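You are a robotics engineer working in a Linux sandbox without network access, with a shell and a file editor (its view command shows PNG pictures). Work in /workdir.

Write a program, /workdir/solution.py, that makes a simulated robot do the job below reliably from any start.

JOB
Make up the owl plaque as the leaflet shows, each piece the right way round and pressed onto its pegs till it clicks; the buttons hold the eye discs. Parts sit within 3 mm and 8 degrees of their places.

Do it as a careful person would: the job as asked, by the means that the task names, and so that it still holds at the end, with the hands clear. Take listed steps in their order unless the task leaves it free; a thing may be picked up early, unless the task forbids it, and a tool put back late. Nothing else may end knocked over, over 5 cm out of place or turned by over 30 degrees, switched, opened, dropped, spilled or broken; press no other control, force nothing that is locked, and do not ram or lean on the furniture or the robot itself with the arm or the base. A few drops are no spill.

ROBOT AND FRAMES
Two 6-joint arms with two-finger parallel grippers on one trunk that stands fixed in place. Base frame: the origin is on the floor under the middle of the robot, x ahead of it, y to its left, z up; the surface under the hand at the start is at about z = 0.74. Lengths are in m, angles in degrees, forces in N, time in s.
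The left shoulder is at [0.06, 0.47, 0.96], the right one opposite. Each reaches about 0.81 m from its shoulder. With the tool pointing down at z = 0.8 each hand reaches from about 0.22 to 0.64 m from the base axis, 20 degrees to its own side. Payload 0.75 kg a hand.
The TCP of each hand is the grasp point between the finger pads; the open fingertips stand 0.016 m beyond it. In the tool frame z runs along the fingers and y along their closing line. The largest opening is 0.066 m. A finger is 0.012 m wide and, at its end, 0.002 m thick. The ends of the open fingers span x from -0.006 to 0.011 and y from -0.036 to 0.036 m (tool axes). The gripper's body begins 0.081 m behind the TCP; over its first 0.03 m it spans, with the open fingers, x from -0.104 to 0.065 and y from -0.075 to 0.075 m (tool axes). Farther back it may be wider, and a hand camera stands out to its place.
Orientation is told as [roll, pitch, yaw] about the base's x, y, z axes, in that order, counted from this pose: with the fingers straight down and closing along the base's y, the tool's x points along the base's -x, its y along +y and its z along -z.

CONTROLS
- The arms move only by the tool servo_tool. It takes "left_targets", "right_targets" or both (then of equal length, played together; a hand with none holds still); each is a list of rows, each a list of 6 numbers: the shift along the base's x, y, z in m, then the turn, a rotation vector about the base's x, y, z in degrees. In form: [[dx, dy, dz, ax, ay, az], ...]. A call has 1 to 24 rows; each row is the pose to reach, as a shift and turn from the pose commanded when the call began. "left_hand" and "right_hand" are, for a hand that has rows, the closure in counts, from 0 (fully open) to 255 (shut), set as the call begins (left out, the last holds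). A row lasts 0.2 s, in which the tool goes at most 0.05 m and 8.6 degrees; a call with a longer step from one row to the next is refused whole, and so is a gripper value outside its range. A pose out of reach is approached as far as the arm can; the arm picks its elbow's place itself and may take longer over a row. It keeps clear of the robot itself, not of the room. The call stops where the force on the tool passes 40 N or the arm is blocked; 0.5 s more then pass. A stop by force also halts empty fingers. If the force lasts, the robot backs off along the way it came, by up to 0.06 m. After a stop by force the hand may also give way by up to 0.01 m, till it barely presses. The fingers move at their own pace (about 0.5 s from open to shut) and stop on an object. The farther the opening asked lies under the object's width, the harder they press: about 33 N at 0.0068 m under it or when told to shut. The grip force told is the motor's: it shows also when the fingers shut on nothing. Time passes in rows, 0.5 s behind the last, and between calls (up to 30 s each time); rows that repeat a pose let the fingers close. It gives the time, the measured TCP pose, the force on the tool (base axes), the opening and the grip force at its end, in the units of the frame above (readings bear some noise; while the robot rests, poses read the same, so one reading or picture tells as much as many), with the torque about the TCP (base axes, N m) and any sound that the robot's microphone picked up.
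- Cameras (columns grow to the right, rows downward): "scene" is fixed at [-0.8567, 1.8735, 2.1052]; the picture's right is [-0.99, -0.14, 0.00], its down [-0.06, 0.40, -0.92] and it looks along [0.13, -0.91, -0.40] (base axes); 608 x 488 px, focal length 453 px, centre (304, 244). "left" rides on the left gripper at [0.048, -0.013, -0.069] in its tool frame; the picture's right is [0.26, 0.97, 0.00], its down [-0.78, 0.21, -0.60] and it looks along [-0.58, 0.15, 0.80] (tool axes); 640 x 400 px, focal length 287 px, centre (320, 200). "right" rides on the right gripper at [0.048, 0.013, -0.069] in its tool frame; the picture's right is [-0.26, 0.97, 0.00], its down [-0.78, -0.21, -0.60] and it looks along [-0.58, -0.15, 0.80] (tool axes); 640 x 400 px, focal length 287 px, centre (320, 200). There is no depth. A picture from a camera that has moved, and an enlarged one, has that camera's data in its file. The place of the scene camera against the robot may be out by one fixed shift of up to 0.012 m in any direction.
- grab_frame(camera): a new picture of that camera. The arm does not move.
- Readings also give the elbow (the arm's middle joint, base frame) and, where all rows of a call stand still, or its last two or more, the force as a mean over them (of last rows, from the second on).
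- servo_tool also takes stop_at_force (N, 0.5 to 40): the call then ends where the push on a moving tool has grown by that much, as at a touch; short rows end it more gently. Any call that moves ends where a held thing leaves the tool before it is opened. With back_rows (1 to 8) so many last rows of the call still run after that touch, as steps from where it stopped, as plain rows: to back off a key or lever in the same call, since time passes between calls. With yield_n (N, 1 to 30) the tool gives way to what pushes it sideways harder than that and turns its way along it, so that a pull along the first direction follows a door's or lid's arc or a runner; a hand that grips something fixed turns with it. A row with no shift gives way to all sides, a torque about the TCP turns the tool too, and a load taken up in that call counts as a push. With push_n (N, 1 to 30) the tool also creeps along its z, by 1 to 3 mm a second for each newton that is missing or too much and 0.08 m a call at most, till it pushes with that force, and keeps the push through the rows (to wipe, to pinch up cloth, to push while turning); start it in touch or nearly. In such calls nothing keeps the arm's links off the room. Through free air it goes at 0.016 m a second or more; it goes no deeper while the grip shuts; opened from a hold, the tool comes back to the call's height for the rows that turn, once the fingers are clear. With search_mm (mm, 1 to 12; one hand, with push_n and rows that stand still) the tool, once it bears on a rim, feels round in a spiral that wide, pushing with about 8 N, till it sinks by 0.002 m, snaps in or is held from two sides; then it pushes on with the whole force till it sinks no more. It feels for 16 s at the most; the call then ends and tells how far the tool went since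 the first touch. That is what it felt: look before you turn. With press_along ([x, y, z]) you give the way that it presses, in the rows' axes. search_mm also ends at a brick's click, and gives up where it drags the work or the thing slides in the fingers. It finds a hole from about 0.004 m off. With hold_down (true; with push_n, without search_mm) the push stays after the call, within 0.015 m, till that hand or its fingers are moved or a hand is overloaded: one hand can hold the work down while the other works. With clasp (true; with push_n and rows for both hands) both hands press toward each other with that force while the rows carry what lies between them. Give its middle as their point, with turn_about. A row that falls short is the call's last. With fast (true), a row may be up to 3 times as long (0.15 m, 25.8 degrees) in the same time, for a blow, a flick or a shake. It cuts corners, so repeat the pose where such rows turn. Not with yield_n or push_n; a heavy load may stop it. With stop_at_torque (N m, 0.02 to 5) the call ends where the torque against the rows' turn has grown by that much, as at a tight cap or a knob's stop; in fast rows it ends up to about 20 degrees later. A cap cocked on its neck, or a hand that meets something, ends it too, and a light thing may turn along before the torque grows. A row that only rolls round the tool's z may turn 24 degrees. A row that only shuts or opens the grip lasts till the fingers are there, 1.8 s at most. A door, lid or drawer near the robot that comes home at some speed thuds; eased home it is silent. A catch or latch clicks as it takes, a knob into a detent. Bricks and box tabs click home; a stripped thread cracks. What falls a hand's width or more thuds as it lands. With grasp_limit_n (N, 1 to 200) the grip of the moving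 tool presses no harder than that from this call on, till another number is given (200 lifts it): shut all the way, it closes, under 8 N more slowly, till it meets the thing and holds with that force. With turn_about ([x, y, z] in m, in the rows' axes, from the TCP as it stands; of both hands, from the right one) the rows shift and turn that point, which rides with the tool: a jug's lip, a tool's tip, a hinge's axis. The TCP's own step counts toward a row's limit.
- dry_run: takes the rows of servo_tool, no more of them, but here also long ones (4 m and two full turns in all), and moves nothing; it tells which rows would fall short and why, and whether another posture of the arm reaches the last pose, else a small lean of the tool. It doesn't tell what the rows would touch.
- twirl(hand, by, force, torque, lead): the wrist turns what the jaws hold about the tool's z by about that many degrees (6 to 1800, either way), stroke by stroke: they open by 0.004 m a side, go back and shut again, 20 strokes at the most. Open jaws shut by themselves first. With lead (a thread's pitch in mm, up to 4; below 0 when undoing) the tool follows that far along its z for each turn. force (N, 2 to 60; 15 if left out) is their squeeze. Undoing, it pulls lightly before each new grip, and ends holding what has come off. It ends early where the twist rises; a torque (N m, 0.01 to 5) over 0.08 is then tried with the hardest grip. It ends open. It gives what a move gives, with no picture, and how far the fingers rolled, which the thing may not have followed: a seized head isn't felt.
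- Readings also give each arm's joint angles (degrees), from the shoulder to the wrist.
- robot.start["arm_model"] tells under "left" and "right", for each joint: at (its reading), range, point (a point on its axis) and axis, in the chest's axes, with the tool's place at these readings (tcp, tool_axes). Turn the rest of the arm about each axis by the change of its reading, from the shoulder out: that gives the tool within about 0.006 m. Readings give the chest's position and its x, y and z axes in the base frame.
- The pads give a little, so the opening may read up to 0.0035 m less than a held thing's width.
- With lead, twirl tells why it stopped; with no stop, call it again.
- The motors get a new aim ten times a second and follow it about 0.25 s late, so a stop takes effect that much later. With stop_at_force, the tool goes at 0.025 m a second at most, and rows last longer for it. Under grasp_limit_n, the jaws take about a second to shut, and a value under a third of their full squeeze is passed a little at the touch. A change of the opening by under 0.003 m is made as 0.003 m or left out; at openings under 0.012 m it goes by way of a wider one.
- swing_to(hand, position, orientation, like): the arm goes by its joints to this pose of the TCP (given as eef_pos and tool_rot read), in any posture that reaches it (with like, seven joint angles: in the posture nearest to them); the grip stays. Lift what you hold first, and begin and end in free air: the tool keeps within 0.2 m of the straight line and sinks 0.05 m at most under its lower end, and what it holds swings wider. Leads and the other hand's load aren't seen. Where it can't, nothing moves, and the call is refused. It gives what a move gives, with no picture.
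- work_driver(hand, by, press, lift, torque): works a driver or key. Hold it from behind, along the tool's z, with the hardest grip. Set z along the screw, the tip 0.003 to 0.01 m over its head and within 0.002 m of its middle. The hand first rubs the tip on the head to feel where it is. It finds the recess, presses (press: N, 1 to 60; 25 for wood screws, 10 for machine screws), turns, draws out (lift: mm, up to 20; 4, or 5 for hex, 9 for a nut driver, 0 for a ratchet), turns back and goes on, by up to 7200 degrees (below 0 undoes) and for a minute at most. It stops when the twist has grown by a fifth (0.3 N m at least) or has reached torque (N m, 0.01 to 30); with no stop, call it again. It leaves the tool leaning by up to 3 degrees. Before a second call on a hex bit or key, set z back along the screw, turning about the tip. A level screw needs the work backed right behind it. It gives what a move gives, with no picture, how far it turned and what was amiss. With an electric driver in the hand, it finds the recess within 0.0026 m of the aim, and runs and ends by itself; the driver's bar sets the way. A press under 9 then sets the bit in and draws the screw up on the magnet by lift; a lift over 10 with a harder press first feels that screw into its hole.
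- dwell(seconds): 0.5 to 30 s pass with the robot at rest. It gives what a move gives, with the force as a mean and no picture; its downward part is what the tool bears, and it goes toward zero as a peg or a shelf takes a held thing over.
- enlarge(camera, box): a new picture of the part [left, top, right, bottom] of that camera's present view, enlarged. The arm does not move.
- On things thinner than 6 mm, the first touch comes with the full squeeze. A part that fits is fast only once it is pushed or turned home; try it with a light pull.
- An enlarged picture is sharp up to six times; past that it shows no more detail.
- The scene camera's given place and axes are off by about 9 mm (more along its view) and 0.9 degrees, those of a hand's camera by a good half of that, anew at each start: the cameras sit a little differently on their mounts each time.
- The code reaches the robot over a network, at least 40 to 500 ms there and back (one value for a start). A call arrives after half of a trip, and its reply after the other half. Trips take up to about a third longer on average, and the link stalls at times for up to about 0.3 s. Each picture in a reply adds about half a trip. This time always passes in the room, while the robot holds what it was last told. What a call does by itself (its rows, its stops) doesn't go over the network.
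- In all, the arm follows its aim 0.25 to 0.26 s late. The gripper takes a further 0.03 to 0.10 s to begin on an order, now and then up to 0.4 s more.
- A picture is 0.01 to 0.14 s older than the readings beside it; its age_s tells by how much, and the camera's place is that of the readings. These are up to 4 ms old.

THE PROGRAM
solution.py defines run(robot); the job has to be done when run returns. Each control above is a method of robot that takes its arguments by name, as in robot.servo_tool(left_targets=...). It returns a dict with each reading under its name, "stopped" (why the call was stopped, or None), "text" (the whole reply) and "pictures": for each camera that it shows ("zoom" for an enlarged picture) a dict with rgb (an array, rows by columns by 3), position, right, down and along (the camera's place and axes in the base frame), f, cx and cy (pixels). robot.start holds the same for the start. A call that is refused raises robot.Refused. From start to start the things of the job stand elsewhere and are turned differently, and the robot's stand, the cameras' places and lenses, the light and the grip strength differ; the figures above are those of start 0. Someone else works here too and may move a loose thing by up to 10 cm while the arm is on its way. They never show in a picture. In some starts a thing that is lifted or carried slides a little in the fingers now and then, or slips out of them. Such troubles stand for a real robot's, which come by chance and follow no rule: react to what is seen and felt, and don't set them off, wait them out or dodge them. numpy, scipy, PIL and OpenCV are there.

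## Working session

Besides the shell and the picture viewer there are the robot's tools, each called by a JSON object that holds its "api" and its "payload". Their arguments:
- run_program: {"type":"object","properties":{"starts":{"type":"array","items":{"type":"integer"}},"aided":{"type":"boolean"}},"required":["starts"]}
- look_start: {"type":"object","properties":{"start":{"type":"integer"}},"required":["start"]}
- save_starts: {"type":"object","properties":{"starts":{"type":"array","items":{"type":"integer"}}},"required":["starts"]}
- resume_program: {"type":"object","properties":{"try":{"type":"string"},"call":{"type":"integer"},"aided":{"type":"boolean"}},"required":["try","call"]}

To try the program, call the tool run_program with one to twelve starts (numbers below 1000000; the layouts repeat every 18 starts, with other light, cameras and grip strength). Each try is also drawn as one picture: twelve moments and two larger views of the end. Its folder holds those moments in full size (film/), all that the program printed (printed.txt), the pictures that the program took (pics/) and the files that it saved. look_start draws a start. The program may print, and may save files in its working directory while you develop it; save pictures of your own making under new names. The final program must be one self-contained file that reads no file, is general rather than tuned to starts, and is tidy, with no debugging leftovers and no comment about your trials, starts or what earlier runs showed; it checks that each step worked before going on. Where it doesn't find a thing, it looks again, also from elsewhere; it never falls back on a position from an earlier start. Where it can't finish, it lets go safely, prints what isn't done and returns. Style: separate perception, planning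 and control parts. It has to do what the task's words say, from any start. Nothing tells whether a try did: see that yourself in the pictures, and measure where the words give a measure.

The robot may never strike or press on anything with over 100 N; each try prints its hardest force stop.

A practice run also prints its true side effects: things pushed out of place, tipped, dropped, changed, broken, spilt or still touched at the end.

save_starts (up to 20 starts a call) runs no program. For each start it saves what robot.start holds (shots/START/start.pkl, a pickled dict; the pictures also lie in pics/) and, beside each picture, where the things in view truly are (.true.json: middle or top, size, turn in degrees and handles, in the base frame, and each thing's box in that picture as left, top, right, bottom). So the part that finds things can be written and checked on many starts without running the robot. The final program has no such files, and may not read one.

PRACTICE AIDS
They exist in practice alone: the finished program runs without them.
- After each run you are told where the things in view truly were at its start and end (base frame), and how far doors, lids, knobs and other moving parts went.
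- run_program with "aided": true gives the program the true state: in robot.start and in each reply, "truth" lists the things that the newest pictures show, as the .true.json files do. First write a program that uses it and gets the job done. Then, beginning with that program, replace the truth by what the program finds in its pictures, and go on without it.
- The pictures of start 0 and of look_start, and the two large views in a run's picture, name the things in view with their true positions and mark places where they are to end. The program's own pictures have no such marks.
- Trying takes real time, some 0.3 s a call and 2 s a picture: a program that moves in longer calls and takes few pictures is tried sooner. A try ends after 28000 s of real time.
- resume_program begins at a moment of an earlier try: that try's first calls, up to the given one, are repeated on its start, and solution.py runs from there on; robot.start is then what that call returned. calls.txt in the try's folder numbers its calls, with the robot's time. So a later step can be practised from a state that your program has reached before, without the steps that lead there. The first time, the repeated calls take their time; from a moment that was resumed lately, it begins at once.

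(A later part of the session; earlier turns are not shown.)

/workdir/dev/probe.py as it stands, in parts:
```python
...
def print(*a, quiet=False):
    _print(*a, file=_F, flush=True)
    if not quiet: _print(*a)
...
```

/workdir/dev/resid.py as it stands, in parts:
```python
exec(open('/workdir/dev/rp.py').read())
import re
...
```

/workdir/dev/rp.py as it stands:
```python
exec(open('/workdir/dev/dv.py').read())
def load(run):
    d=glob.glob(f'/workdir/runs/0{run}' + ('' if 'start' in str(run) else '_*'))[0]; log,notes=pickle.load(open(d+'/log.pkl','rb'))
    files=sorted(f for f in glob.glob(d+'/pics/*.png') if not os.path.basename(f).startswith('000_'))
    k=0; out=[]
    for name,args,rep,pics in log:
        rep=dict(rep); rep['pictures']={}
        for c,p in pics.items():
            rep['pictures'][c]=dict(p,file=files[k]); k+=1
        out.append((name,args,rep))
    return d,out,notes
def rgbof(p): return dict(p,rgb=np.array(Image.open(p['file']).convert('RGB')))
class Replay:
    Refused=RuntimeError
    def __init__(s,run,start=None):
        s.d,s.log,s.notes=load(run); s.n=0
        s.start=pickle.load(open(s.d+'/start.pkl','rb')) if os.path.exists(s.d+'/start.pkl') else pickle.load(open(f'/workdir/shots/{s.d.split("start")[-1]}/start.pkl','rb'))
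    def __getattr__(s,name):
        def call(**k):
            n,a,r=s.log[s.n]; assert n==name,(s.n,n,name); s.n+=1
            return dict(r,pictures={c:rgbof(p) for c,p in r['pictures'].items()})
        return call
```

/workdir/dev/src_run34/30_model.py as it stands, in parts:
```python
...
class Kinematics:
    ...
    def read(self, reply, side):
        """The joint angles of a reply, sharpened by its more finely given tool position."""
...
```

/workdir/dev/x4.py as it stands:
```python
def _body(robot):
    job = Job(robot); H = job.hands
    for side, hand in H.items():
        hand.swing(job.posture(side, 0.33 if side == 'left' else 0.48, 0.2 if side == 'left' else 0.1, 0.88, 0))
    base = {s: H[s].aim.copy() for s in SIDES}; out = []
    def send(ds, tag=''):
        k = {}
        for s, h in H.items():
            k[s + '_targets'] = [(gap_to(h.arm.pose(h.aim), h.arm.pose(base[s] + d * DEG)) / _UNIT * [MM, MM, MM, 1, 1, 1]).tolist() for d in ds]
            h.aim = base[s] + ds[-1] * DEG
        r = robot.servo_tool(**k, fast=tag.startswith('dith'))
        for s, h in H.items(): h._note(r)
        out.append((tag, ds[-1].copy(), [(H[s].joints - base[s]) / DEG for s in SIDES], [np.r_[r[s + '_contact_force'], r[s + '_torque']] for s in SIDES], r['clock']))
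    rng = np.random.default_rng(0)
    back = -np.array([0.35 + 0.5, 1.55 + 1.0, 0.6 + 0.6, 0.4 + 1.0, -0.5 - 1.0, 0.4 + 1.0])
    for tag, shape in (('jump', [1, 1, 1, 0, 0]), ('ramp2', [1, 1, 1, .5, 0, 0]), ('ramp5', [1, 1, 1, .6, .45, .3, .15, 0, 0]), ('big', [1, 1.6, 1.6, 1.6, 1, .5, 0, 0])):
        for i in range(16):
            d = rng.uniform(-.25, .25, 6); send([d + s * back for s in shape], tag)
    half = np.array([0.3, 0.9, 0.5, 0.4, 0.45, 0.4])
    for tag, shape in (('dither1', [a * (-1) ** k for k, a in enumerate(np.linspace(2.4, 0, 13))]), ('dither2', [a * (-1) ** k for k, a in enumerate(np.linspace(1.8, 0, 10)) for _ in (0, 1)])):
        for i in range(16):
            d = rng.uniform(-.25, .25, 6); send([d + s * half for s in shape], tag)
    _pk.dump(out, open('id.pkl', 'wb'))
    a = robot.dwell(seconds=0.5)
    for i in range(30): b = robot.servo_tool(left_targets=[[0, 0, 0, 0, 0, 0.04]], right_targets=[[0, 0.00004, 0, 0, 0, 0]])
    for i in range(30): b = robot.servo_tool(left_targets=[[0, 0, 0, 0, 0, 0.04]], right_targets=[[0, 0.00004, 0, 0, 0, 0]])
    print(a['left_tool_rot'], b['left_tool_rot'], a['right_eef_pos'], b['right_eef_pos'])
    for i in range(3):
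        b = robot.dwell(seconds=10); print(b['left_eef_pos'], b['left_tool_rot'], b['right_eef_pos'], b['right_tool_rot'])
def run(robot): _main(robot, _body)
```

```bash
cd /workdir && cat dev/probe.py | head -120; sed -n 95,156p runs/034_start54/log.txt | cut -c1-220; cat dev/src/30_model.py
```

```text
# ---------------- development instrumentation ----------------
import pickle as _pk, time as _time, traceback as _tb
np.set_printoptions(precision=2, suppress=True, linewidth=190)
_LOG = []; _NOTES = []
_UNIT = np.array([MM, MM, MM, DEG, DEG, DEG])
class _Robot:
    def __init__(s, robot): s._r = robot; s.start = robot.start; s.Refused = robot.Refused; s.n = 0; s.truth = {}
    def __getattr__(s, name):
        def call(**k):
            o = getattr(s._r, name)(**k); s.n += 1
            _LOG.append((name, k, {a: b for a, b in o.items() if a != 'pictures'}, {c: {a: b for a, b in p.items() if a != 'rgb'} for c, p in o.get('pictures', {}).items()}))
            known = ('clock', 'left_', 'right_', 'chest', 'left joints allow', 'right joints allow')
            extra = [l for l in o['text'].split('\n') if l.strip() and not l.startswith(known)]
            if name != 'grab_frame' and (o.get('stopped') or extra): print(f'  [{s.n}] {name} stopped={o.get("stopped")} {extra}', quiet=True)
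            return o
        return call
_F = open('log.txt', 'w'); _print = print
def print(*a, quiet=False):
    _print(*a, file=_F, flush=True)
    if not quiet: _print(*a)
def _say(*a): print(f'[{_R.n}]', *a, quiet=True)
def _wrap(cls, name, after):
    old = getattr(cls, name)
    def new(*a, **k):
        r = old(*a, **k); after(r, *a, **k); return r
    setattr(cls, name, new)
def _fmt(T): return f'({T[0,3]:.4f} {T[1,3]:.4f} {T[2,3]:.4f} yaw {yaw_of(T)/DEG:.1f} tilt {tilt_of(T)/DEG:.1f})'
_last = {}
def _keep(r, cal, view, name, found): _last['fit'] = found; _NOTES.append((_R.n, name, view.camera.copy(), found))
_wrap(Calibration, 'see_thing', _keep)
_wrap(Scene, 'see_board', lambda r, s, v: _say('board', r, _fmt(s.board), f'seen {_last["fit"].seen:.2f} agr {_last["fit"].agreement:.2f}' if r else '', 'tipz %.1f' % ((apply(v.tool, FINGERTIP)[2] - TABLE_Z) / MM)))
_wrap(Scene, 'see_piece', lambda r, s, v, p: _say('piece', p.shape.name, r and _fmt(r.pose), 'UPTURNED' if r and r.upturned else '', r and np.round(list(socket_lights(v, r.shape, r.pose)), 2).astype(float).round(2).tolist(), f'seen {_last["fit"].seen:.2f} agr {_last["fit"].agreement:.2f}' if r else '', 'tipz %.1f' % ((apply(v.tool, FINGERTIP)[2] - TABLE_Z) / MM)))
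_wrap(Scene, 'see_held', lambda r, s, v: _say('held', r, step_between(_last['grasp'], s.held.pose) / _UNIT, 'slid' if s.grasp is s.held.pose else ''))
_wrap(Scene, 'take', lambda r, s, p, g, pinch: _last.update(grasp=g))
_wrap(Scene, 'see_seated', lambda r, s, v, p: _say('seated', p.shape.name, r))
_wrap(Scene, 'take_stock', lambda r, s, v: _say('stock', [(t.shape.name, _fmt(t.pose)) for t in s.loose], 'leaflet', None if s.leaflet is None else _fmt(s.leaflet)))
_wrap(Scene, 'find_fallen', lambda r, s, *a: _say('fallen', [(t.shape.name, _fmt(t.pose)) for t in s.loose]))
_wrap(Planner, 'next_transfer', lambda m, p, places: _say('=== MOVE', m.piece.shape.name, m.grip.side, 'tilt %.0f' % (m.grip.tilt / DEG), 'rock %.1f' % (tilt_of(m.grip.rocked) / DEG), 'cost %.2f' % m.cost, 'TURN' if m.goal is None else 'RELAY ' + _fmt(m.goal) if m.place is None else '', 'clock', _LOG[-1][2].get('clock')))
_wrap(Job, 'steer', lambda r, j, tool, *a, **k: _V and _say('steer left', gap_to(j.hand.tool, tool) / _UNIT, 'droop', j.hand.droop / DEG))
_wrap(Job, 'go', lambda r, j, tool, *a, **k: _V and _say('go left', gap_to(j.hand.tool, tool) / _UNIT, 'droop', j.hand.droop / DEG))
_wrap(Job, 'sink', lambda r, j, tool, start, *a, **k: _say('sink to %.1f' % (r / MM), 'off', gap_to(j.hand.tool, tool) / _UNIT, 'F', np.array(_LOG[-1][2][j.hand.side + '_contact_force'])))
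_wrap(Hand, 'bear_down', lambda r, h, p, f: _say('bear', f, 'moved', gap_to(h.calibration.tool(h.side, p), h.tool) / _UNIT, 'F', np.array(_LOG[-1][2][h.side + '_contact_force'])))
_wrap(Hand, 'grip', lambda r, h, o: _say('grip', round(o, 4), '->', h.opening, _LOG[-1][2][h.side + '_gripper_force']))
def _after_thread(r, j, move):
    _say('THREADED', move.place.shape.name, 'bias', gap_to(move.goal, inverse(j.scene.board) @ j.hand.tool @ j.scene.held.pose) / _UNIT)
_wrap(Job, 'push_over', lambda r, j, a: _say('PUSHED OVER', _fmt(a)))
_wrap(Scene, 'patches', lambda r, *a: _say('standing', [_fmt(p) for p in r]))
_wrap(Job, 'slide_board', lambda r, j, s: _say('SLID BOARD', s, j.board_drawn))
_wrap(Job, 'thread', _after_thread)
_V = False
def _main(robot, body):
    global _R
    _R = _Robot(robot); _pk.dump(robot.start, open('start.pkl', 'wb'))
    try: body(_R)
    except Exception: print(_tb.format_exc())
    _pk.dump((_LOG, [(n, a, c, tuple(f._replace(edges=tuple(f.edges)))) for n, a, c, f in _NOTES]), open('log.pkl', 'wb'))
class _Hybrid:
    """Replays the first n calls of a logged run, then goes live."""
    def __init__(s, robot, run, n):
        import glob
        from PIL import Image
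        s.live, s.N, s.k, s.Refused = robot, n, 0, robot.Refused
        d = glob.glob(f'/workdir/runs/0{run}' + ('' if 'start' in str(run) else '_*'))[0]; s.log = _pk.load(open(d + '/log.pkl', 'rb'))[0]; s.start = _pk.load(open(d + '/start.pkl', 'rb'))
        s.files = iter(sorted(f for f in glob.glob(d + '/pics/*.png') if not f.split('/')[-1].startswith('000_'))); s.Image = Image
    def __getattr__(s, name):
        def call(**k):
            if s.k >= s.N: return getattr(s.live, name)(**k)
            n, a, r, pics = s.log[s.k]; assert n == name, (s.k, n, name); s.k += 1
            return dict(r, pictures={c: dict(p, rgb=np.array(s.Image.open(next(s.files)).convert('RGB'))) for c, p in pics.items()})
        return call
def _truth(*names):
    o = next(l[2] for l in _LOG[::-1] if l[2].get('truth'))
    return [(t['name'][4:], t['centre'], t['yaw'], t['foot_top_z']) for t in o['truth'] if any(n in t['name'] for n in names)]
[179] stock [('eye disc', '(0.4613 0.2255 0.7400 yaw -0.0 tilt 0.0)'), ('eye button', '(0.4368 -0.3394 0.7400 yaw 0.0 tilt 0.0)'), ('eye button', '(0.3334 -0.1121 0.7400 yaw 0.0 tilt 0.0)'), ('wing', '(0.3483 -0.1764 0.7
[182] board True (0.2926 0.0933 0.7400 yaw -6.2 tilt 0.0) seen 0.03 agr 1.00 tipz 192.1
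[184] board False (0.2926 0.0933 0.7400 yaw -6.2 tilt 0.0)  tipz 160.4
[186] board True (0.2933 0.0886 0.7400 yaw -6.1 tilt 0.0) seen 0.24 agr 0.99 tipz 163.7
[188] board True (0.2935 0.0882 0.7400 yaw -6.0 tilt 0.0) seen 0.67 agr 1.00 tipz 177.7
[190] board True (0.2934 0.0880 0.7400 yaw -6.1 tilt 0.0) seen 0.71 agr 0.99 tipz 155.9
[190] stock [('eye disc', '(0.4613 0.2255 0.7400 yaw -0.0 tilt 0.0)'), ('eye button', '(0.4368 -0.3394 0.7400 yaw 0.0 tilt 0.0)'), ('eye button', '(0.3334 -0.1121 0.7400 yaw 0.0 tilt 0.0)'), ('wing', '(0.3483 -0.1764 0.7
[190] === MOVE beak left tilt 24 rock 14.9 cost 7.58  clock None
  [192] servo_tool stopped=None ["left hand out of reach, approached as far as the arm can: row 4 (row 4: the arm would meet the robot's body; short by 0.006 m and 9.0 degrees)"]
Trying again: the left arm was stopped: out of reach.
[193] grip 0.0728 -> 0.0658 0.0
[195] === MOVE beak left tilt 32 rock 14.9 cost 8.16  clock 365.2
  [196] servo_tool stopped=None ["left hand out of reach, approached as far as the arm can: row 1 (row 1: the arm would meet the robot's body; short by 0.004 m and 1.0 degrees)"]
Trying again: the left arm was stopped: out of reach.
[197] grip 0.0728 -> 0.0658 0.1
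[199] === MOVE beak left tilt 24 rock 14.9 cost 8.28  clock 373.2
  [200] servo_tool stopped=None ["left hand out of reach, approached as far as the arm can: row 1 (row 1: the arm would meet the robot's body; short by 0.003 m and 1.0 degrees)"]
Trying again: the left arm was stopped: out of reach.
[201] grip 0.0728 -> 0.0658 0.1
[203] === MOVE beak left tilt -24 rock 14.9 cost 8.42  clock 381.1
  [204] servo_tool stopped=None ["left hand out of reach, approached as far as the arm can: row 17 (row 17: the arm would meet the robot's body; short by 0.002 m and 8.0 degrees)"]
Trying again: the left arm was stopped: out of reach.
[205] grip 0.073 -> 0.066 0.7
[207] === MOVE beak left tilt 32 rock 14.9 cost 8.86  clock 392.2
  [208] servo_tool stopped=None ["left hand out of reach, approached as far as the arm can: row 12 (row 12: the arm would meet the robot's body; short by 0.002 m and 4.0 degrees)"]
Trying again: the left arm was stopped: out of reach.
[209] grip 0.0728 -> 0.0658 0.0
[211] === MOVE beak left tilt 16 rock 14.9 cost 8.87  clock 402.4
  [212] servo_tool stopped=None ["left hand out of reach, approached as far as the arm can: row 3 (row 3: the arm would meet the robot's body; short by 0.006 m and 7.0 degrees)"]
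Trying again: the left arm was stopped: out of reach.
[213] grip 0.0726 -> 0.0656 0.0
[215] === MOVE beak left tilt 24 rock 14.9 cost 8.98  clock 410.9
  [216] servo_tool stopped=None ["left hand out of reach, approached as far as the arm can: row 3 (row 3: the arm would meet the robot's body; short by 0.009 m and 5.0 degrees)"]
Trying again: the left arm was stopped: out of reach.
[217] grip 0.0728 -> 0.0658 0.4
[219] === MOVE beak left tilt -24 rock 14.9 cost 9.12  clock 420.3
  [221] servo_tool stopped=None ["left hand out of reach, approached as far as the arm can: row 6 (row 6: the arm would meet the robot's body; short by 0.007 m and 1.0 degrees)"]
Trying again: the left arm was stopped: out of reach.
[222] grip 0.0728 -> 0.0658 0.0
[224] === MOVE beak left tilt -24 rock 14.9 cost 9.41  clock 433.9
[226] grip 0.0332 -> 0.0328 0.0
[227] piece beak (0.1978 0.1717 0.7400 yaw 36.9 tilt 0.0)  [[0.23, 0.09]] seen 1.00 agr 0.98 tipz 55.4
[230] piece beak (0.1980 0.1718 0.7400 yaw 36.9 tilt 0.0)  [[0.37, 0.2]] seen 1.00 agr 0.99 tipz 21.2
  [232] servo_tool stopped=stopped in row 1 (left hand): the force on the tool passed its limit at 40 N (the readings are from after the stop); the commanded pose is now the measured one ['stops so far: 1, the hardest at
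Trying again: the left arm was stopped: stopped in row 1 (left hand): the force on the tool passed its limit at 40 N (the readings are from after the stop); the commanded pose is now the measured one.
  [233] servo_tool stopped=None ['stops so far: 1, the hardest at 40 N']
[233] grip 0.0398 -> 0.0394 0.1
  [234] servo_tool stopped=None ['stops so far: 1, the hardest at 40 N']
  [235] swing_to stopped=None ['stops so far: 1, the hardest at 40 N']
Trying again: neither arm can take the beak to its place.
  [236] servo_tool stopped=None ['stops so far: 1, the hardest at 40 N']
[236] grip 0.0466 -> 0.0466 0.0
  [237] servo_tool stopped=None ['stops so far: 1, the hardest at 40 N']
  [238] swing_to stopped=None ['stops so far: 1, the hardest at 40 N']
Trying again: neither arm can take the beak to its place.
  [239] servo_tool stopped=None ['stops so far: 1, the hardest at 40 N']
[239] grip 0.0536 -> 0.0537 0.1
  [240] servo_tool stopped=None ['stops so far: 1, the hardest at 40 N']
  [241] swing_to stopped=None ['stops so far: 1, the hardest at 40 N']
Trying again: neither arm can take the beak to its place.
Giving up: too many tries have failed.
  [242] servo_tool stopped=None ['stops so far: 1, the hardest at 40 N']
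# ======================================================================================
# Kinematics and calibration
# ======================================================================================

def camera_pose(picture):
    axes = np.array([picture["right"], picture["down"], picture["along"]]).T
    return frame(picture["position"], Rotation.from_matrix(axes).as_rotvec())


def tool_pose(reply, side):
    turn = Rotation.from_euler("xyz", reply[side + "_tool_rot"], degrees=True).as_rotvec()
    return frame(reply[side + "_eef_pos"], turn) @ TOOL_DOWN


class Kinematics:
    """An arm's six turning joints as the robot's own model gives them; works on stacks of poses too."""
    JOINTS = [0, 1, 3, 4, 5, 6]
    SHOULDER, ELBOW, PITCH, ROLL = 1, 2, 4, 5

    def __init__(self, start, side):
        model = start["arm_model"][side]
        chest = frame(start["chest position"], Rotation.from_matrix(np.array(start["chest axes"]).T).as_rotvec())
        self.home, self.limits = (np.array(model[key])[self.JOINTS] * DEG for key in ("at", "range"))
        self.points = apply(chest, np.array(model["point"])[self.JOINTS])
        axes = np.array(model["axis"])[self.JOINTS] @ chest[:3, :3].T
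        self.axes = axes / np.linalg.norm(axes, axis=1, keepdims=True)
        self.twists = np.zeros((6, 4, 4))
        self.twists[:, :3, :3] = np.cross(np.eye(3), self.axes[:, None])
        self.twists[:, :3, 3] = np.cross(self.points, self.axes)
        self.tool = chest @ frame(model["tcp"], Rotation.from_matrix(np.array(model["tool_axes"]).T).as_rotvec())
        self.mount = inverse(self.tool) @ camera_pose(start["pictures"][side])

    def _links(self, joints):
        angles = (joints - self.home)[..., None, None]
        turns = np.eye(4) + np.sin(angles) * self.twists + (1 - np.cos(angles)) * (self.twists @ self.twists)
        return list(itertools.accumulate(np.moveaxis(turns, -3, 0), np.matmul))

    def pose(self, joints):
        return self._links(joints)[-1] @ self.tool

    def jacobian(self, joints):
        links = np.stack(self._links(joints), axis=-3)
        tip = (links[..., -1:, :, :] @ self.tool)[..., :3, 3]
        axes, points = ((links[..., :3, :3] @ vectors[:, :, None])[..., 0] for vectors in (self.axes, self.points))
        return np.swapaxes(np.concatenate([np.cross(axes, tip - points - links[..., :3, 3]), axes], axis=-1), -1, -2)

    def guess(self, goal):
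        """Rough joint angles, elbow up, for a pose with the fingers pointing down."""
        reach = goal[..., :3, 3] - 0.2 * goal[..., :3, 2] - self.points[self.SHOULDER]
        bearing, sense = np.arctan2(reach[..., 1], reach[..., 0]), np.sign(self.axes[0, 2])
        elbow = 2 * np.arccos(np.minimum(np.linalg.norm(reach, axis=-1) / 0.606, 0.98))
        return np.stack([sense * bearing, 1.3 - elbow / 2, elbow, 0 * elbow, 1.8 - elbow / 2,
                         wrap(sense * (bearing - yaw_of(goal @ TOOL_DOWN)))], axis=-1)

    def solve(self, goal, joints):
        """Joint angles near the given ones that reach the pose; not numbers where none do."""
        scale = np.array([1, 1, 1, 0.2, 0.2, 0.2])
        for _ in range(10):
            error = gap_to(self.pose(joints), goal) * scale
            reached = np.linalg.norm(error, axis=-1, keepdims=True) < 1e-5
            if reached.all():
                break
            slopes = self.jacobian(joints) * scale[:, None]
            across = np.swapaxes(slopes, -1, -2)
            step = np.linalg.solve(across @ slopes + 1e-6 * np.eye(6), across @ error[..., None])[..., 0]
            joints = joints + step * 0.4 / np.maximum(np.abs(step).max(axis=-1, keepdims=True), 0.4)
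        return np.where(reached, joints, np.nan)

    def read(self, reply, side):
        """The joint angles of a reply, sharpened by its more finely given tool position."""
        joints = np.array(reply[side + "_joint angles"])[self.JOINTS] * DEG
        weights = np.array([14, 14, 14, 1, 1, 1])
        slopes = np.vstack([self.jacobian(joints) * weights[:, None], np.eye(6)])
        error = np.r_[gap_to(self.pose(joints), tool_pose(reply, side)) * weights, np.zeros(6)]
        return joints + np.linalg.lstsq(slopes, error, rcond=None)[0]


class Calibration:
    """A Kalman filter over both arms' errors and the poses of the board and of the piece to be picked.

    An arm has an offset at each joint, a small further error that holds only near the posture of its
    last picture, and a shift and turn of its camera on the mount.
    """
    SLOTS = {"left": np.arange(18), "right": np.arange(18, 36),
             "board": np.arange(36, 39), "piece": np.arange(39, 42)}
    OFFSETS, LOCAL, MOUNT = slice(0, 6), slice(6, 12), slice(12, 18)
    ARM_DOUBT = np.r_[np.array([1.5, 2, 2, 3, 3, 3]) * DEG, np.full(6, 0.08 * DEG),
                      np.array([3.5, 3.5, 7]) * MM, np.full(3, 0.5 * DEG)]
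    THING_DOUBT = np.array([0.05, 0.05, 0.3])

    def __init__(self, arms):
        self.arms = arms
        self.state = np.zeros(42)
        self.covariance = np.diag(np.r_[np.tile(self.ARM_DOUBT, 2), np.tile(self.THING_DOUBT, 2)] ** 2)
        self.last_posture = {side: arm.home for side, arm in arms.items()}
        self.origins = {"board": flat(0, 0, 0), "piece": flat(0, 0, 0)}

    def _nearness(self, side, joints):
        return np.exp(-np.linalg.norm(joints - self.last_posture[side], axis=-1, keepdims=True) / (25 * DEG))

    def joint_errors(self, side, joints, state=None):
        errors = (self.state if state is None else state)[self.SLOTS[side]]
        return errors[self.OFFSETS] + self._nearness(side, joints) * errors[self.LOCAL]

    def tool(self, side, joints, state=None):
        return self.arms[side].pose(joints + self.joint_errors(side, joints, state))

    def mount(self, side, state=None):
        return nudge(self.arms[side].mount, (self.state if state is None else state)[self.SLOTS[side]][self.MOUNT])

    def camera(self, side, joints, state=None):
        return self.tool(side, joints, state) @ self.mount(side, state)

    def thing(self, name, state=None):
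        return self.origins[name] @ flat(*(self.state if state is None else state)[self.SLOTS[name]], 0)

    def arrive(self, side, joints):
        """Note the posture of a new picture: the local errors fade with the way gone since the last."""
        local, nearness = self.SLOTS[side][self.LOCAL], self._nearness(side, joints)
        self.state[local] *= nearness
        self.covariance[local] *= nearness
        self.covariance[:, local] *= nearness
        self.covariance[local, local] += (1 - nearness ** 2) * self.ARM_DOUBT[self.LOCAL] ** 2
        self.last_posture[side] = joints

    def restart(self, name, pose):
        """Forget what was known of a thing; from now on it is sought in the plane of this pose."""
        slot = self.SLOTS[name]
        self.origins[name], self.state[slot] = pose, 0
        self.covariance[slot] = self.covariance[:, slot] = 0
        self.covariance[slot, slot] = self.THING_DOUBT ** 2

    def loosen(self, name):
        """The thing has been touched and may have shifted a little."""
        slot = self.SLOTS[name]
        self.covariance[slot, slot] += np.array([2 * MM, 2 * MM, 1.5 * DEG]) ** 2

    def _doubt(self, view, pose_from, indices):
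        """By how much a thing may seem displaced in a picture, in its own axes."""
        pose = pose_from(self.state)
        slopes = self._slopes(lambda state: step_between(
            pose, view.camera @ inverse(self.camera(view.side, view.joints, state)) @ pose_from(state)),
            self.state, indices)[1]
        return np.sqrt(np.diag(slopes @ self.covariance @ slopes.T))

    def lean(self, view, pose):
        """How far the height and the two tilts of a thing lying at this pose may seem to be out."""
        doubt = self._doubt(view, lambda state: pose, self.SLOTS[view.side])
        return 1.5 * doubt[2:5] + [0.3 * MM, 0.05 * DEG, 0.05 * DEG]

    def see_thing(self, view, name, found):
        """Take in the edges of the board or the piece; one that has been moved is started afresh."""
        indices = np.r_[self.SLOTS[view.side], self.SLOTS[name]]
        doubt = self._doubt(view, lambda state: self.thing(name, state), indices)[[0, 1, 5]]
        jump = step_between(self.thing(name), found.pose)[[0, 1, 5]]
        if np.any(np.abs(jump) > np.minimum(3 * doubt + [MM, MM, DEG], [0.05, 0.05, 0.2])):
            self.restart(name, self.thing(name) @ flat(*jump, 0))
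        self._update(lambda state: misses(view, found.edges, self.thing(name, state),
                                          self.camera(view.side, view.joints, state)), found.edges.weights, indices)

    def see_fingers(self, view, found):
        self._update(lambda state: misses(view, found.edges, view.tool, view.tool @ self.mount(view.side, state)),
                     found.edges.weights, self.SLOTS[view.side][self.MOUNT])

    @staticmethod
    def _slopes(function, state, indices):
        value = function(state)
        slopes = np.zeros((len(value), len(state)))
        for index in indices:
            slopes[:, index] = (function(state + 1e-6 * np.eye(len(state))[index]) - value) / 1e-6
        return value, slopes

    def _update(self, errors, weights, indices):
        known, state = np.linalg.inv(self.covariance), self.state
        for _ in range(3):
            value, slopes = self._slopes(errors, state, indices)
            total = known + slopes.T @ (weights[:, None] * slopes)
            state = state - np.linalg.solve(total, slopes.T @ (weights * value) + known @ (state - self.state))
        covariance = np.linalg.inv(total)
        # A large correction rests on a rough linearisation, so a little of it stays in doubt.
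        self.covariance = (covariance + covariance.T) / 2 + np.diag((0.03 * (state - self.state)) ** 2)
        self.state = state
```

```bash
cd /workdir && cat > /tmp/t1.py <<'E'
exec(open('/workdir/dev/rp.py').read())
d,log,notes=load('34_start54')
for i,(n,a,r) in enumerate(log):
    if i>=186 and i<240 and n=='servo_tool' and ('out of reach' in r['text'] or r['stopped']):
        print(i,len(a.get('left_targets',[])),a.get('left_hand'),r['left_gripper_width'],r['left_eef_pos'],r['left_tool_rot']); print('   ',r['text'][:700].replace('\n',' | '))
E
python /tmp/t1.py
```

```text
191 6 None 0.0658 [0.2154, 0.1716, 0.8237] [11.5, 26.9, 57.0]
    clock: 361.4 | left_eef_pos: [0.2154, 0.1716, 0.8237] | left_tool_rot: [11.5, 26.9, 57.0] | left_contact_force: [1.1, -1.3, 2.5] | left_torque: [0.09, 0.2, -0.18] | left_gripper_width: 0.0658 | left_gripper_force: 0.1 | left_joint angles: [46.0, 17.8, 0.0, 122.1, 36.9, 52.6, 74.2] | left_elbow: [0.163, 0.363, 1.228] | left hand out of reach, approached as far as the arm can: row 4 (row 4: the arm would meet the robot's body; short by 0.006 m and 9.0 degrees) | right_eef_pos: [0.2911, -0.4548, 1.004] | right_tool_rot: [3.4, 0.1, -1.8] | right_contact_force: [2.9, 1.0, -0.4] | right_torque: [0.01, 0.0, -0.02] | right_gripper_width: 0.066 | right_gripper_force: 0.1 | right_joint angles: [0.8, -23.2, 0.0, 124.0, 3.5, 79.3, 1.9
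195 4 None 0.0658 [0.2139, 0.175, 0.8424] [14.7, 28.4, 63.4]
    clock: 369.4 | left_eef_pos: [0.2139, 0.175, 0.8424] | left_tool_rot: [14.7, 28.4, 63.4] | left_contact_force: [2.4, -1.4, 5.7] | left_torque: [0.1, 0.28, -0.18] | left_gripper_width: 0.0658 | left_gripper_force: 0.1 | left_joint angles: [44.4, 14.9, 0.0, 122.9, 38.6, 55.8, 77.9] | left_elbow: [0.1559, 0.376, 1.2351] | left hand out of reach, approached as far as the arm can: row 1 (row 1: the arm would meet the robot's body; short by 0.004 m and 1.0 degrees) | right_eef_pos: [0.291, -0.4549, 1.004] | right_tool_rot: [3.4, 0.1, -1.8] | right_contact_force: [1.3, 0.8, 0.2] | right_torque: [0.03, -0.02, -0.05] | right_gripper_width: 0.066 | right_gripper_force: 0.0 | right_joint angles: [0.8, -23.3, 0.0, 124.0, 3.5, 79.3, 1.
199 2 None 0.0658 [0.2117, 0.1764, 0.8446] [18.1, 26.7, 69.4]
    clock: 377.3 | left_eef_pos: [0.2117, 0.1764, 0.8446] | left_tool_rot: [18.1, 26.7, 69.4] | left_contact_force: [3.4, 0.2, 7.5] | left_torque: [0.16, 0.29, -0.23] | left_gripper_width: 0.0658 | left_gripper_force: 0.0 | left_joint angles: [44.5, 14.7, 0.0, 122.8, 38.3, 56.7, 84.0] | left_elbow: [0.1551, 0.3761, 1.2349] | left hand out of reach, approached as far as the arm can: row 1 (row 1: the arm would meet the robot's body; short by 0.003 m and 1.0 degrees) | right_eef_pos: [0.2909, -0.455, 1.0041] | right_tool_rot: [3.4, 0.1, -1.8] | right_contact_force: [0.7, 0.9, -1.0] | right_torque: [0.01, 0.0, -0.01] | right_gripper_width: 0.066 | right_gripper_force: 0.0 | right_joint angles: [0.8, -23.3, 0.0, 124.0, 3.5, 79.3, 
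203 18 None 0.066 [0.2098, 0.1689, 0.8357] [-31.8, 4.1, -48.8]
    clock: 388.4 | left_eef_pos: [0.2098, 0.1689, 0.8357] | left_tool_rot: [-31.8, 4.1, -48.8] | left_contact_force: [2.0, -3.7, 8.6] | left_torque: [0.0, 0.39, 0.04] | left_gripper_width: 0.066 | left_gripper_force: 0.6 | left_joint angles: [45.5, 16.2, 0.0, 122.8, 39.9, 54.6, -29.8] | left_elbow: [0.159, 0.3691, 1.231] | left hand out of reach, approached as far as the arm can: row 17 (row 17: the arm would meet the robot's body; short by 0.002 m and 8.0 degrees) | right_eef_pos: [0.2909, -0.4551, 1.0042] | right_tool_rot: [3.4, 0.0, -1.8] | right_contact_force: [0.9, 0.2, -0.3] | right_torque: [-0.04, -0.01, -0.03] | right_gripper_width: 0.066 | right_gripper_force: 0.1 | right_joint angles: [0.8, -23.3, 0.0, 124.0, 3.4, 79
207 18 None 0.0658 [0.209, 0.1733, 0.8301] [-9.4, 35.1, 22.0]
    clock: 398.6 | left_eef_pos: [0.209, 0.1733, 0.8301] | left_tool_rot: [-9.4, 35.1, 22.0] | left_contact_force: [-0.2, -0.7, 2.9] | left_torque: [0.04, -0.06, -0.03] | left_gripper_width: 0.0658 | left_gripper_force: 0.1 | left_joint angles: [42.8, 17.3, 0.0, 125.0, 45.7, 54.5, 34.7] | left_elbow: [0.1671, 0.371, 1.2291] | left hand out of reach, approached as far as the arm can: row 12 (row 12: the arm would meet the robot's body; short by 0.002 m and 4.0 degrees) | right_eef_pos: [0.2908, -0.4551, 1.0044] | right_tool_rot: [3.4, 0.0, -1.8] | right_contact_force: [-0.5, 0.6, 0.1] | right_torque: [0.01, 0.01, 0.01] | right_gripper_width: 0.066 | right_gripper_force: 0.0 | right_joint angles: [0.7, -23.4, 0.0, 124.0, 3.4, 79
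211 8 None 0.0656 [0.2097, 0.179, 0.844] [4.0, 32.8, 40.2]
    clock: 407.1 | left_eef_pos: [0.2097, 0.179, 0.844] | left_tool_rot: [4.0, 32.8, 40.2] | left_contact_force: [0.8, 2.6, 2.5] | left_torque: [0.02, 0.23, -0.1] | left_gripper_width: 0.0656 | left_gripper_force: 0.0 | left_joint angles: [43.9, 14.9, 0.0, 123.2, 39.1, 57.3, 56.7] | left_elbow: [0.157, 0.377, 1.2351] | left hand out of reach, approached as far as the arm can: row 3 (row 3: the arm would meet the robot's body; short by 0.006 m and 7.0 degrees) | right_eef_pos: [0.2908, -0.4551, 1.0045] | right_tool_rot: [3.4, 0.0, -1.8] | right_contact_force: [-0.1, 0.3, 0.4] | right_torque: [-0.03, -0.01, -0.03] | right_gripper_width: 0.066 | right_gripper_force: 0.1 | right_joint angles: [0.7, -23.4, 0.0, 124.0, 3.4, 79.3, 1.
215 6 None 0.0658 [0.2091, 0.1776, 0.8459] [13.1, 30.4, 56.5]
    clock: 416.4 | left_eef_pos: [0.2091, 0.1776, 0.8459] | left_tool_rot: [13.1, 30.4, 56.5] | left_contact_force: [3.2, 0.5, 7.6] | left_torque: [0.22, 0.29, -0.22] | left_gripper_width: 0.0658 | left_gripper_force: 0.3 | left_joint angles: [44.3, 14.8, 0.0, 122.7, 38.5, 57.9, 71.7] | left_elbow: [0.1559, 0.3761, 1.2351] | left hand out of reach, approached as far as the arm can: row 3 (row 3: the arm would meet the robot's body; short by 0.009 m and 5.0 degrees) | right_eef_pos: [0.2908, -0.4552, 1.0045] | right_tool_rot: [3.4, 0.0, -1.8] | right_contact_force: [0.7, 0.1, -0.8] | right_torque: [0.01, 0.01, -0.04] | right_gripper_width: 0.066 | right_gripper_force: 0.0 | right_joint angles: [0.7, -23.4, 0.0, 124.0, 3.4, 79.3
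220 7 None 0.0658 [0.2159, 0.1702, 0.8142] [-20.3, -24.3, -104.8]
    clock: 430.0 | left_eef_pos: [0.2159, 0.1702, 0.8142] | left_tool_rot: [-20.3, -24.3, -104.8] | left_contact_force: [4.8, -4.2, -3.6] | left_torque: [0.09, 0.2, -0.13] | left_gripper_width: 0.0658 | left_gripper_force: 0.0 | left_joint angles: [45.0, 20.0, 0.0, 122.0, 39.9, 52.4, -93.1] | left_elbow: [0.172, 0.3581, 1.2209] | left hand out of reach, approached as far as the arm can: row 6 (row 6: the arm would meet the robot's body; short by 0.007 m and 1.0 degrees) | right_eef_pos: [0.2908, -0.4552, 1.0046] | right_tool_rot: [3.4, 0.0, -1.8] | right_contact_force: [0.3, -0.3, 0.3] | right_torque: [0.01, -0.01, -0.02] | right_gripper_width: 0.066 | right_gripper_force: 0.1 | right_joint angles: [0.7, -23.4, 0.0, 124.0, 3.4
231 1 None 0.0328 [0.2018, 0.1761, 0.7675] [16.7, -26.4, -171.7]
    clock: 448.3 | left_eef_pos: [0.2018, 0.1761, 0.7675] | left_tool_rot: [16.7, -26.4, -171.7] | left_contact_force: [0.5, 1.5, 4.0] | left_torque: [0.17, -0.23, 0.07] | left_gripper_width: 0.0328 | left_gripper_force: 0.1 | left_joint angles: [45.9, 24.7, 0.0, 128.9, 52.4, 40.4, -166.9] | left_elbow: [0.1852, 0.3409, 1.2079] | right_eef_pos: [0.2908, -0.4552, 1.0046] | right_tool_rot: [3.4, -0.1, -1.8] | right_contact_force: [0.2, 0.2, -0.5] | right_torque: [-0.01, 0.0, 0.01] | right_gripper_width: 0.066 | right_gripper_force: 0.0 | right_joint angles: [0.7, -23.4, 0.0, 124.0, 3.4, 79.3, 1.9] | right_elbow: [-0.005, -0.471, 1.2591] | left joints allow a turn about the tool's z of: [0.0, -10.0] | chest position: [0.0001, -0.0001
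```

```bash
cd /workdir && ls shots | tr '\n' ' '; cat dev/show.py; python dev/show.py 34_start54 227 230 raw; python - <<'E'
import json,glob
for s in (0,):
    seen={}
    for f in glob.glob(f'/workdir/shots/{s}/pics/*.true.json'):
        j=json.load(open(f))
        for t in (j if isinstance(j,list) else j.get('things',j.get('truth',[]))):
            seen[t['name']]=(t.get('centre'),t.get('yaw'))
    print(s,seen)
E
```

```text
0 1 10 11 12 13 14 15 16 17 18 19 2 20 21 22 23 24 25 26 27 28 29 3 30 31 32 33 34 35 36 37 38 39 4 40 41 42 43 44 45 46 47 48 49 5 50 51 52 53 6 7 8 9 exec(open('/workdir/dev/rp.py').read())
run=sys.argv[1]; d,log,notes=load(run); ims=[]
want=[int(a) for a in sys.argv[2:] if a.isdigit()]
for n in want:
    p=next(iter(log[n-1][2]['pictures'].values())); im=rgbof(p)['rgb'].copy()
    if 'raw' not in sys.argv:
      for m,name,cam,f in notes:
        if m==n:
            pose,edges=f[0],Edges(*f[1]); loc=apply(inverse(cam)@pose,edges.points); px=np.array([p['cx'],p['cy']])+p['f']*loc[:,:2]/loc[:,2:]
            w=edges.weights/max(edges.weights.max(),1e-9)
            for q,a in zip(px,w): cv2.circle(im,tuple(int(v) for v in (q-.5)*16),14,(0,255,255) if a>.5 else (255,0,0),-1,cv2.LINE_AA,4)
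    if 'top' in sys.argv: im=im[:260]
    cv2.putText(im,str(n),(5,20),0,.7,(255,255,0),2); ims.append(im)
sheet(ims,2 if len(ims)>1 else 1)
0 {'owl back board': ([0.296, 0.022, 0.753], -99.0), 'eye disc': ([0.427, -0.113, 0.745], 11.0), 'owl belly': ([0.337, 0.201, 0.745], -84.0), 'owl wing': ([0.34, -0.178, 0.745], 76.0), 'eye button': ([0.326, -0.109, 0.745], 138.0), 'owl leaflet': ([0.622, 0.053, 0.873], -89.0)}
```

View /tmp/v/a.png

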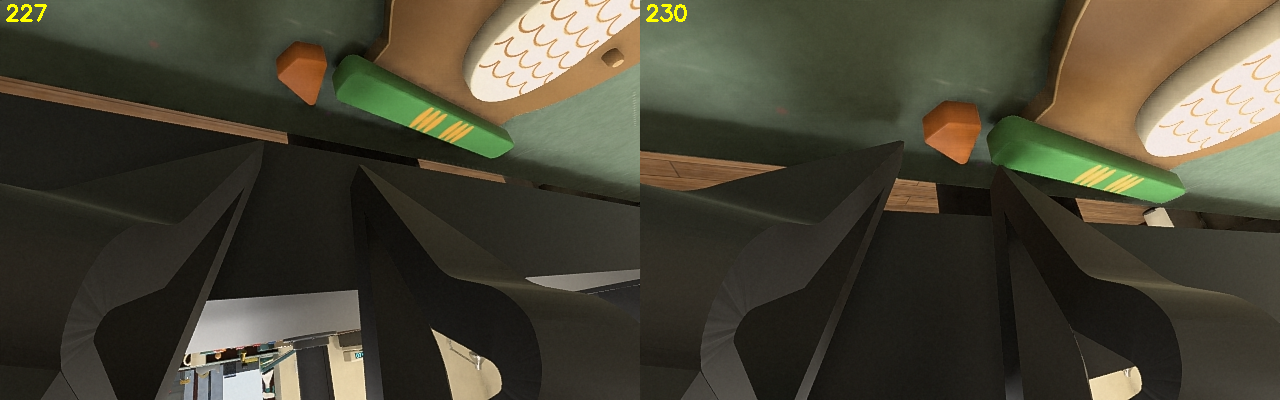

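```bash
cd /workdir && for r in $(ls -d runs/*_start0 runs/*_start54 runs/*start18 runs/*start36 2>/dev/null); do [ -f $r/log.txt ] && echo $r && grep -m1 "stock" $r/log.txt | grep -o "('beak'[^)]*)" ; [ -f $r/log.txt ] && grep "MOVE beak" $r/log.txt | head -2; done; grep "stock" runs/034_start54/log.txt | cut -c1-900
```

```text
runs/034_start54
[190] === MOVE beak left tilt 24 rock 14.9 cost 7.58  clock None
[195] === MOVE beak left tilt 32 rock 14.9 cost 8.16  clock 365.2
[37] stock [('belly', '(0.3439 0.2040 0.7400 yaw 6.3 tilt 0.0)'), ('eye disc', '(0.4613 0.2255 0.7400 yaw -0.0 tilt 0.0)'), ('eye button', '(0.4368 -0.3394 0.7400 yaw 0.0 tilt 0.0)'), ('eye button', '(0.3334 -0.1121 0.7400 yaw 0.0 tilt 0.0)'), ('wing', '(0.3483 -0.1764 0.7400 yaw 165.5 tilt 0.0)'), ('wing', '(0.4500 0.3092 0.7400 yaw -36.4 tilt 0.0)'), ('eye disc', '(0.4328 -0.1156 0.7400 yaw 0.0 tilt 0.0)'), ('perch', '(0.2528 -0.1966 0.7400 yaw 97.7 tilt 0.0)')] leaflet (0.5360 0.0520 0.7400 yaw 1.0 tilt 0.0)
[171] stock [('eye disc', '(0.4613 0.2255 0.7400 yaw -0.0 tilt 0.0)'), ('eye button', '(0.4368 -0.3394 0.7400 yaw 0.0 tilt 0.0)'), ('eye button', '(0.3334 -0.1121 0.7400 yaw 0.0 tilt 0.0)'), ('wing', '(0.3483 -0.1764 0.7400 yaw 165.5 tilt 0.0)'), ('wing', '(0.4500 0.3092 0.7400 yaw -36.4 tilt 0.0)'), ('eye disc', '(0.4328 -0.1156 0.7400 yaw 0.0 tilt 0.0)')] leaflet (0.5360 0.0520 0.7400 yaw 1.0 tilt 0.0)
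[179] stock [('eye disc', '(0.4613 0.2255 0.7400 yaw -0.0 tilt 0.0)'), ('eye button', '(0.4368 -0.3394 0.7400 yaw 0.0 tilt 0.0)'), ('eye button', '(0.3334 -0.1121 0.7400 yaw 0.0 tilt 0.0)'), ('wing', '(0.3483 -0.1764 0.7400 yaw 165.5 tilt 0.0)'), ('wing', '(0.4500 0.3092 0.7400 yaw -36.4 tilt 0.0)'), ('eye disc', '(0.4328 -0.1156 0.7400 yaw 0.0 tilt 0.0)')] leaflet (0.5360 0.0520 0.7400 yaw 1.0 tilt 0.0)
[190] stock [('eye disc', '(0.4613 0.2255 0.7400 yaw -0.0 tilt 0.0)'), ('eye button', '(0.4368 -0.3394 0.7400 yaw 0.0 tilt 0.0)'), ('eye button', '(0.3334 -0.1121 0.7400 yaw 0.0 tilt 0.0)'), ('wing', '(0.3483 -0.1764 0.7400 yaw 165.5 tilt 0.0)'), ('wing', '(0.4500 0.3092 0.7400 yaw -36.4 tilt 0.0)'), ('eye disc', '(0.4328 -0.1156 0.7400 yaw 0.0 tilt 0.0)'), ('beak', '(0.1993 0.1717 0.7400 yaw 37.4 tilt 0.0)')] leaflet (0.5360 0.0520 0.7400 yaw 1.0 tilt 0.0)
```

```bash
cd /workdir && ls runs | tr '\n' ' '; echo; for r in $(ls -d runs/*_start0); do echo $r; grep -h -o "('beak'[^)]*)" $r/log.txt $r/printed.txt 2>/dev/null| head -1; grep -h "MOVE beak" $r/log.txt 2>/dev/null | head -2; done; python - <<'E'
import json,glob
for s in range(54):
    seen={}
    for f in glob.glob(f'/workdir/shots/{s}/pics/*.true.json'):
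        j=json.load(open(f))
        for t in (j if isinstance(j,list) else j.get('things',j.get('truth',[]))):
            seen[t['name']]=(t.get('centre'),t.get('yaw'))
    if s%18==0: print(s,seen.get('owl beak'),seen.get('owl back board'))
E
sed -n 1,70p runs/034_start54/log.txt | cut -c1-170
```

```text
002_start1 003_start0 004_start0 005_start3 006_start3 007_start3 010_start3 011_start3 012_start3 013_start3 014_start3 015_start3 016_start3 017_start3 018_start3 019_start3 020_start3 021_start3 022_start0 022_start1 022_start2 022_start4 023_start2 024_start2 025_start0 026_start0 027_start0 028_start0 028_start1 028_start2 028_start4 029_start0 029_start1 029_start10 029_start11 029_start14 029_start15 029_start2 029_start5 029_start6 029_start7 029_start8 029_start9 030_start12 030_start13 030_start15 030_start16 030_start17 030_start3 030_start4 031_start13 032_start13 032_start2 033_start13 033_start2 034_start3 034_start54 034_start55 034_start56 034_start57 034_start58 034_start59 034_start7 
runs/003_start0
runs/004_start0
runs/022_start0
runs/025_start0
runs/026_start0
runs/027_start0
runs/028_start0
runs/029_start0
('beak', '(0.1991 0.1719 0.7400 yaw 37.4 tilt 0.0)
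0 None ([0.296, 0.022, 0.753], -99.0)
18 None ([0.296, 0.022, 0.753], -99.0)
36 None ([0.296, 0.022, 0.753], -99.0)
[4] board False (0.0000 0.0000 0.7400 yaw 0.0 tilt 0.0)  tipz 238.7
[6] board False (0.0000 0.0000 0.7400 yaw 0.0 tilt 0.0)  tipz 222.7
[8] board True (0.2997 0.0230 0.7400 yaw -6.8 tilt 0.0) seen 0.64 agr 1.00 tipz 259.3
[11] board False (0.2997 0.0230 0.7400 yaw -6.8 tilt 0.0)  tipz 239.7
[13] board False (0.2997 0.0230 0.7400 yaw -6.8 tilt 0.0)  tipz 221.4
[15] board True (0.2934 0.0198 0.7400 yaw -8.5 tilt 0.0) seen 0.51 agr 1.00 tipz 259.6
[17] board True (0.2924 0.0200 0.7400 yaw -9.0 tilt 0.0) seen 0.66 agr 0.99 tipz 142.5
[20] board True (0.2941 0.0210 0.7400 yaw -8.8 tilt 0.0) seen 0.47 agr 0.99 tipz 81.8
[23] board True (0.2950 0.0216 0.7400 yaw -8.7 tilt 0.0) seen 0.63 agr 0.97 tipz 100.2
[25] board True (0.2840 0.0862 0.7400 yaw -8.6 tilt 0.0) seen 0.48 agr 0.96 tipz 60.3
[29] board True (0.2820 0.0871 0.7400 yaw -8.5 tilt 0.0) seen 0.67 agr 0.99 tipz 134.8
[32] board True (0.2834 0.0869 0.7400 yaw -8.7 tilt 0.0) seen 0.61 agr 0.97 tipz 85.3
[35] board True (0.2831 0.0870 0.7400 yaw -8.7 tilt 0.0) seen 0.62 agr 0.99 tipz 99.3
[37] board True (0.2841 0.0866 0.7400 yaw -9.0 tilt 0.0) seen 0.60 agr 0.98 tipz 63.5
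[37] stock [('belly', '(0.3439 0.2040 0.7400 yaw 6.3 tilt 0.0)'), ('eye disc', '(0.4613 0.2255 0.7400 yaw -0.0 tilt 0.0)'), ('eye button', '(0.4368 -0.3394 0.7400 yaw 0.0
[38] grip 0.02 -> 0.0198 0.0
[40] board True (0.2835 0.0870 0.7400 yaw -9.0 tilt 0.0) seen 0.48 agr 0.99 tipz 57.8
[42] board True (0.2832 0.0873 0.7400 yaw -8.9 tilt 0.0) seen 0.45 agr 0.98 tipz 26.4
[45] grip 0 -> 0.0048 32.9
[47] grip 0.0191 -> 0.0191 0.0
[49] grip 0.066 -> 0.066 0.0
[51] board True (0.3627 0.0870 0.7400 yaw -5.0 tilt 0.0) seen 0.66 agr 1.00 tipz 143.4
[54] board True (0.3626 0.0866 0.7400 yaw -5.1 tilt 0.0) seen 0.61 agr 0.95 tipz 85.7
[57] board True (0.3626 0.0866 0.7400 yaw -5.1 tilt 0.0) seen 0.64 agr 0.99 tipz 102.2
[59] board True (0.3624 0.0864 0.7400 yaw -5.2 tilt 0.0) seen 0.59 agr 0.99 tipz 63.0
[59] SLID BOARD 0.08 0.07922359210519458
[59] === MOVE perch right tilt 16 rock 9.0 cost 2.26  clock None
[62] grip 0.03 -> 0.0299 0.1
[63] piece perch (0.2517 -0.1944 0.7400 yaw 98.4 tilt 0.0)  [[0.0, -0.05], [0.16, 0.11]] seen 0.73 agr 0.92 tipz 48.7
[65] piece perch (0.2514 -0.1947 0.7400 yaw 98.4 tilt 0.0)  [[-0.05, -0.14], [0.17, 0.13]] seen 0.81 agr 0.91 tipz 18.3
[67] piece perch (0.2513 -0.1950 0.7400 yaw 98.4 tilt 0.0)  [[-0.13, -0.22], [0.21, 0.17]] seen 0.83 agr 0.89 tipz 4.5
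[68] grip 0.007 -> 0.0152 30.2
[71] held True [ 1.02 -0.2  -0.06 -2.46 -0.5  -0.32] 
[71] board True (0.3613 0.0852 0.7400 yaw -5.1 tilt 0.0) seen 0.05 agr 1.00 tipz 43.6
[73] held True [ 1.01 -0.11 -0.12 -1.71 -0.37 -0.31] 
[73] board True (0.3613 0.0852 0.7400 yaw -5.1 tilt 0.0) seen 0.05 agr 1.00 tipz 25.7
[80] sink to 2.7 off [-0.71 -1.94 -2.7  -0.76  0.13  0.13] F [3.2 3.8 6. ]
[80] THREADED perch bias [ 0.57  2.24  0.79  0.76 -0.07 -0.13]
[81] grip 0.0242 -> 0.0242 0.5
[83] board True (0.3616 0.0860 0.7400 yaw -5.4 tilt 0.0) seen 0.23 agr 0.69 tipz 46.8
[83] seated perch True
[84] grip 0 -> 0.0 25.0
[89] sink to 3.0 off [-0.36 -1.22 -3.01 -0.39  0.03  0.11] F [-2.2 -5.1  3.4]
[90] bear 10 moved [ 0.25  0.4  -0.54  0.05 -0.15 -0.06] F [-1.1 -1.1 11.7]
[91] bear 13 moved [ 0.35  0.52 -0.75  0.04 -0.16 -0.06] F [-1.5 -3.1 16.7]
[92] bear 16 moved [ 0.36  0.52 -0.75  0.04 -0.15 -0.07] F [ 1.6  3.4 18.7]
[93] bear 19 moved [ 0.35  0.59 -0.86  0.08 -0.06 -0.14] F [-0.2 -0.8 21.6]
[94] bear 22 moved [ 0.45  0.59 -0.96  0.08 -0.07 -0.14] F [-1.2 -1.5 23.5]
  [95] servo_tool stopped=None ['heard: snap']
[95] bear 25 moved [ 0.05  0.25 -1.74 -0.04 -0.17 -0.26] F [-3.8 -8.6 25.3]
[96] bear 0 moved [-0.02  0.34 -1.4   0.06  0.07 -0.28] F [1.2 3.4 4.8]
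[100] grip 0.02 -> 0.0205 0.1
[102] board True (0.3612 0.0864 0.7400 yaw -5.6 tilt 0.0) seen 0.40 agr 0.98 tipz 51.4
[104] board True (0.3610 0.0863 0.7400 yaw -5.6 tilt 0.0) seen 0.37 agr 0.97 tipz 26.5
[109] grip 0 -> 0.0048 32.6
[111] grip 0.0188 -> 0.0189 0.0
[113] grip 0.066 -> 0.066 0.0
[115] board True (0.2930 0.0877 0.7400 yaw -5.5 tilt 0.0) seen 0.68 agr 1.00 tipz 142.7
[118] board True (0.2928 0.0873 0.7400 yaw -5.5 tilt 0.0) seen 0.48 agr 0.96 tipz 86.3
[121] board True (0.2927 0.0874 0.7400 yaw -5.5 tilt 0.0) seen 0.49 agr 0.99 tipz 100.2
[123] board True (0.2926 0.0873 0.7400 yaw -5.6 tilt 0.0) seen 0.59 agr 0.97 tipz 63.5
[123] SLID BOARD -0.06922359210519459 0.010834975166715166
[123] === MOVE belly left tilt 0 rock 0.0 cost 0.03  clock None
[125] grip 0.0615 -> 0.062 0.1
[126] piece belly (0.3411 0.2005 0.7400 yaw 6.4 tilt 0.0)  [[0.55, 0.48], [0.33, 0.32]] seen 1.00 agr 0.98 tipz 51.3
[128] piece belly (0.3407 0.2005 0.7400 yaw 6.4 tilt 0.0)  [[0.5, 0.41], [0.18, 0.16]] seen 1.00 agr 0.93 tipz 16.4
[133] piece belly (0.3402 0.2007 0.7400 yaw 6.4 tilt 0.0)  [[0.49, 0.39], [0.17, 0.15]] seen 1.00 agr 0.92 tipz 4.1
[134] grip 0.0385 -> 0.0469 33.0
[137] held True [-0.08  0.02 -0.2  -0.15 -0.39  0.24] 
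[137] board True (0.2922 0.0877 0.7400 yaw -5.7 tilt 0.0) seen 0.45 agr 0.99 tipz 50.4
```

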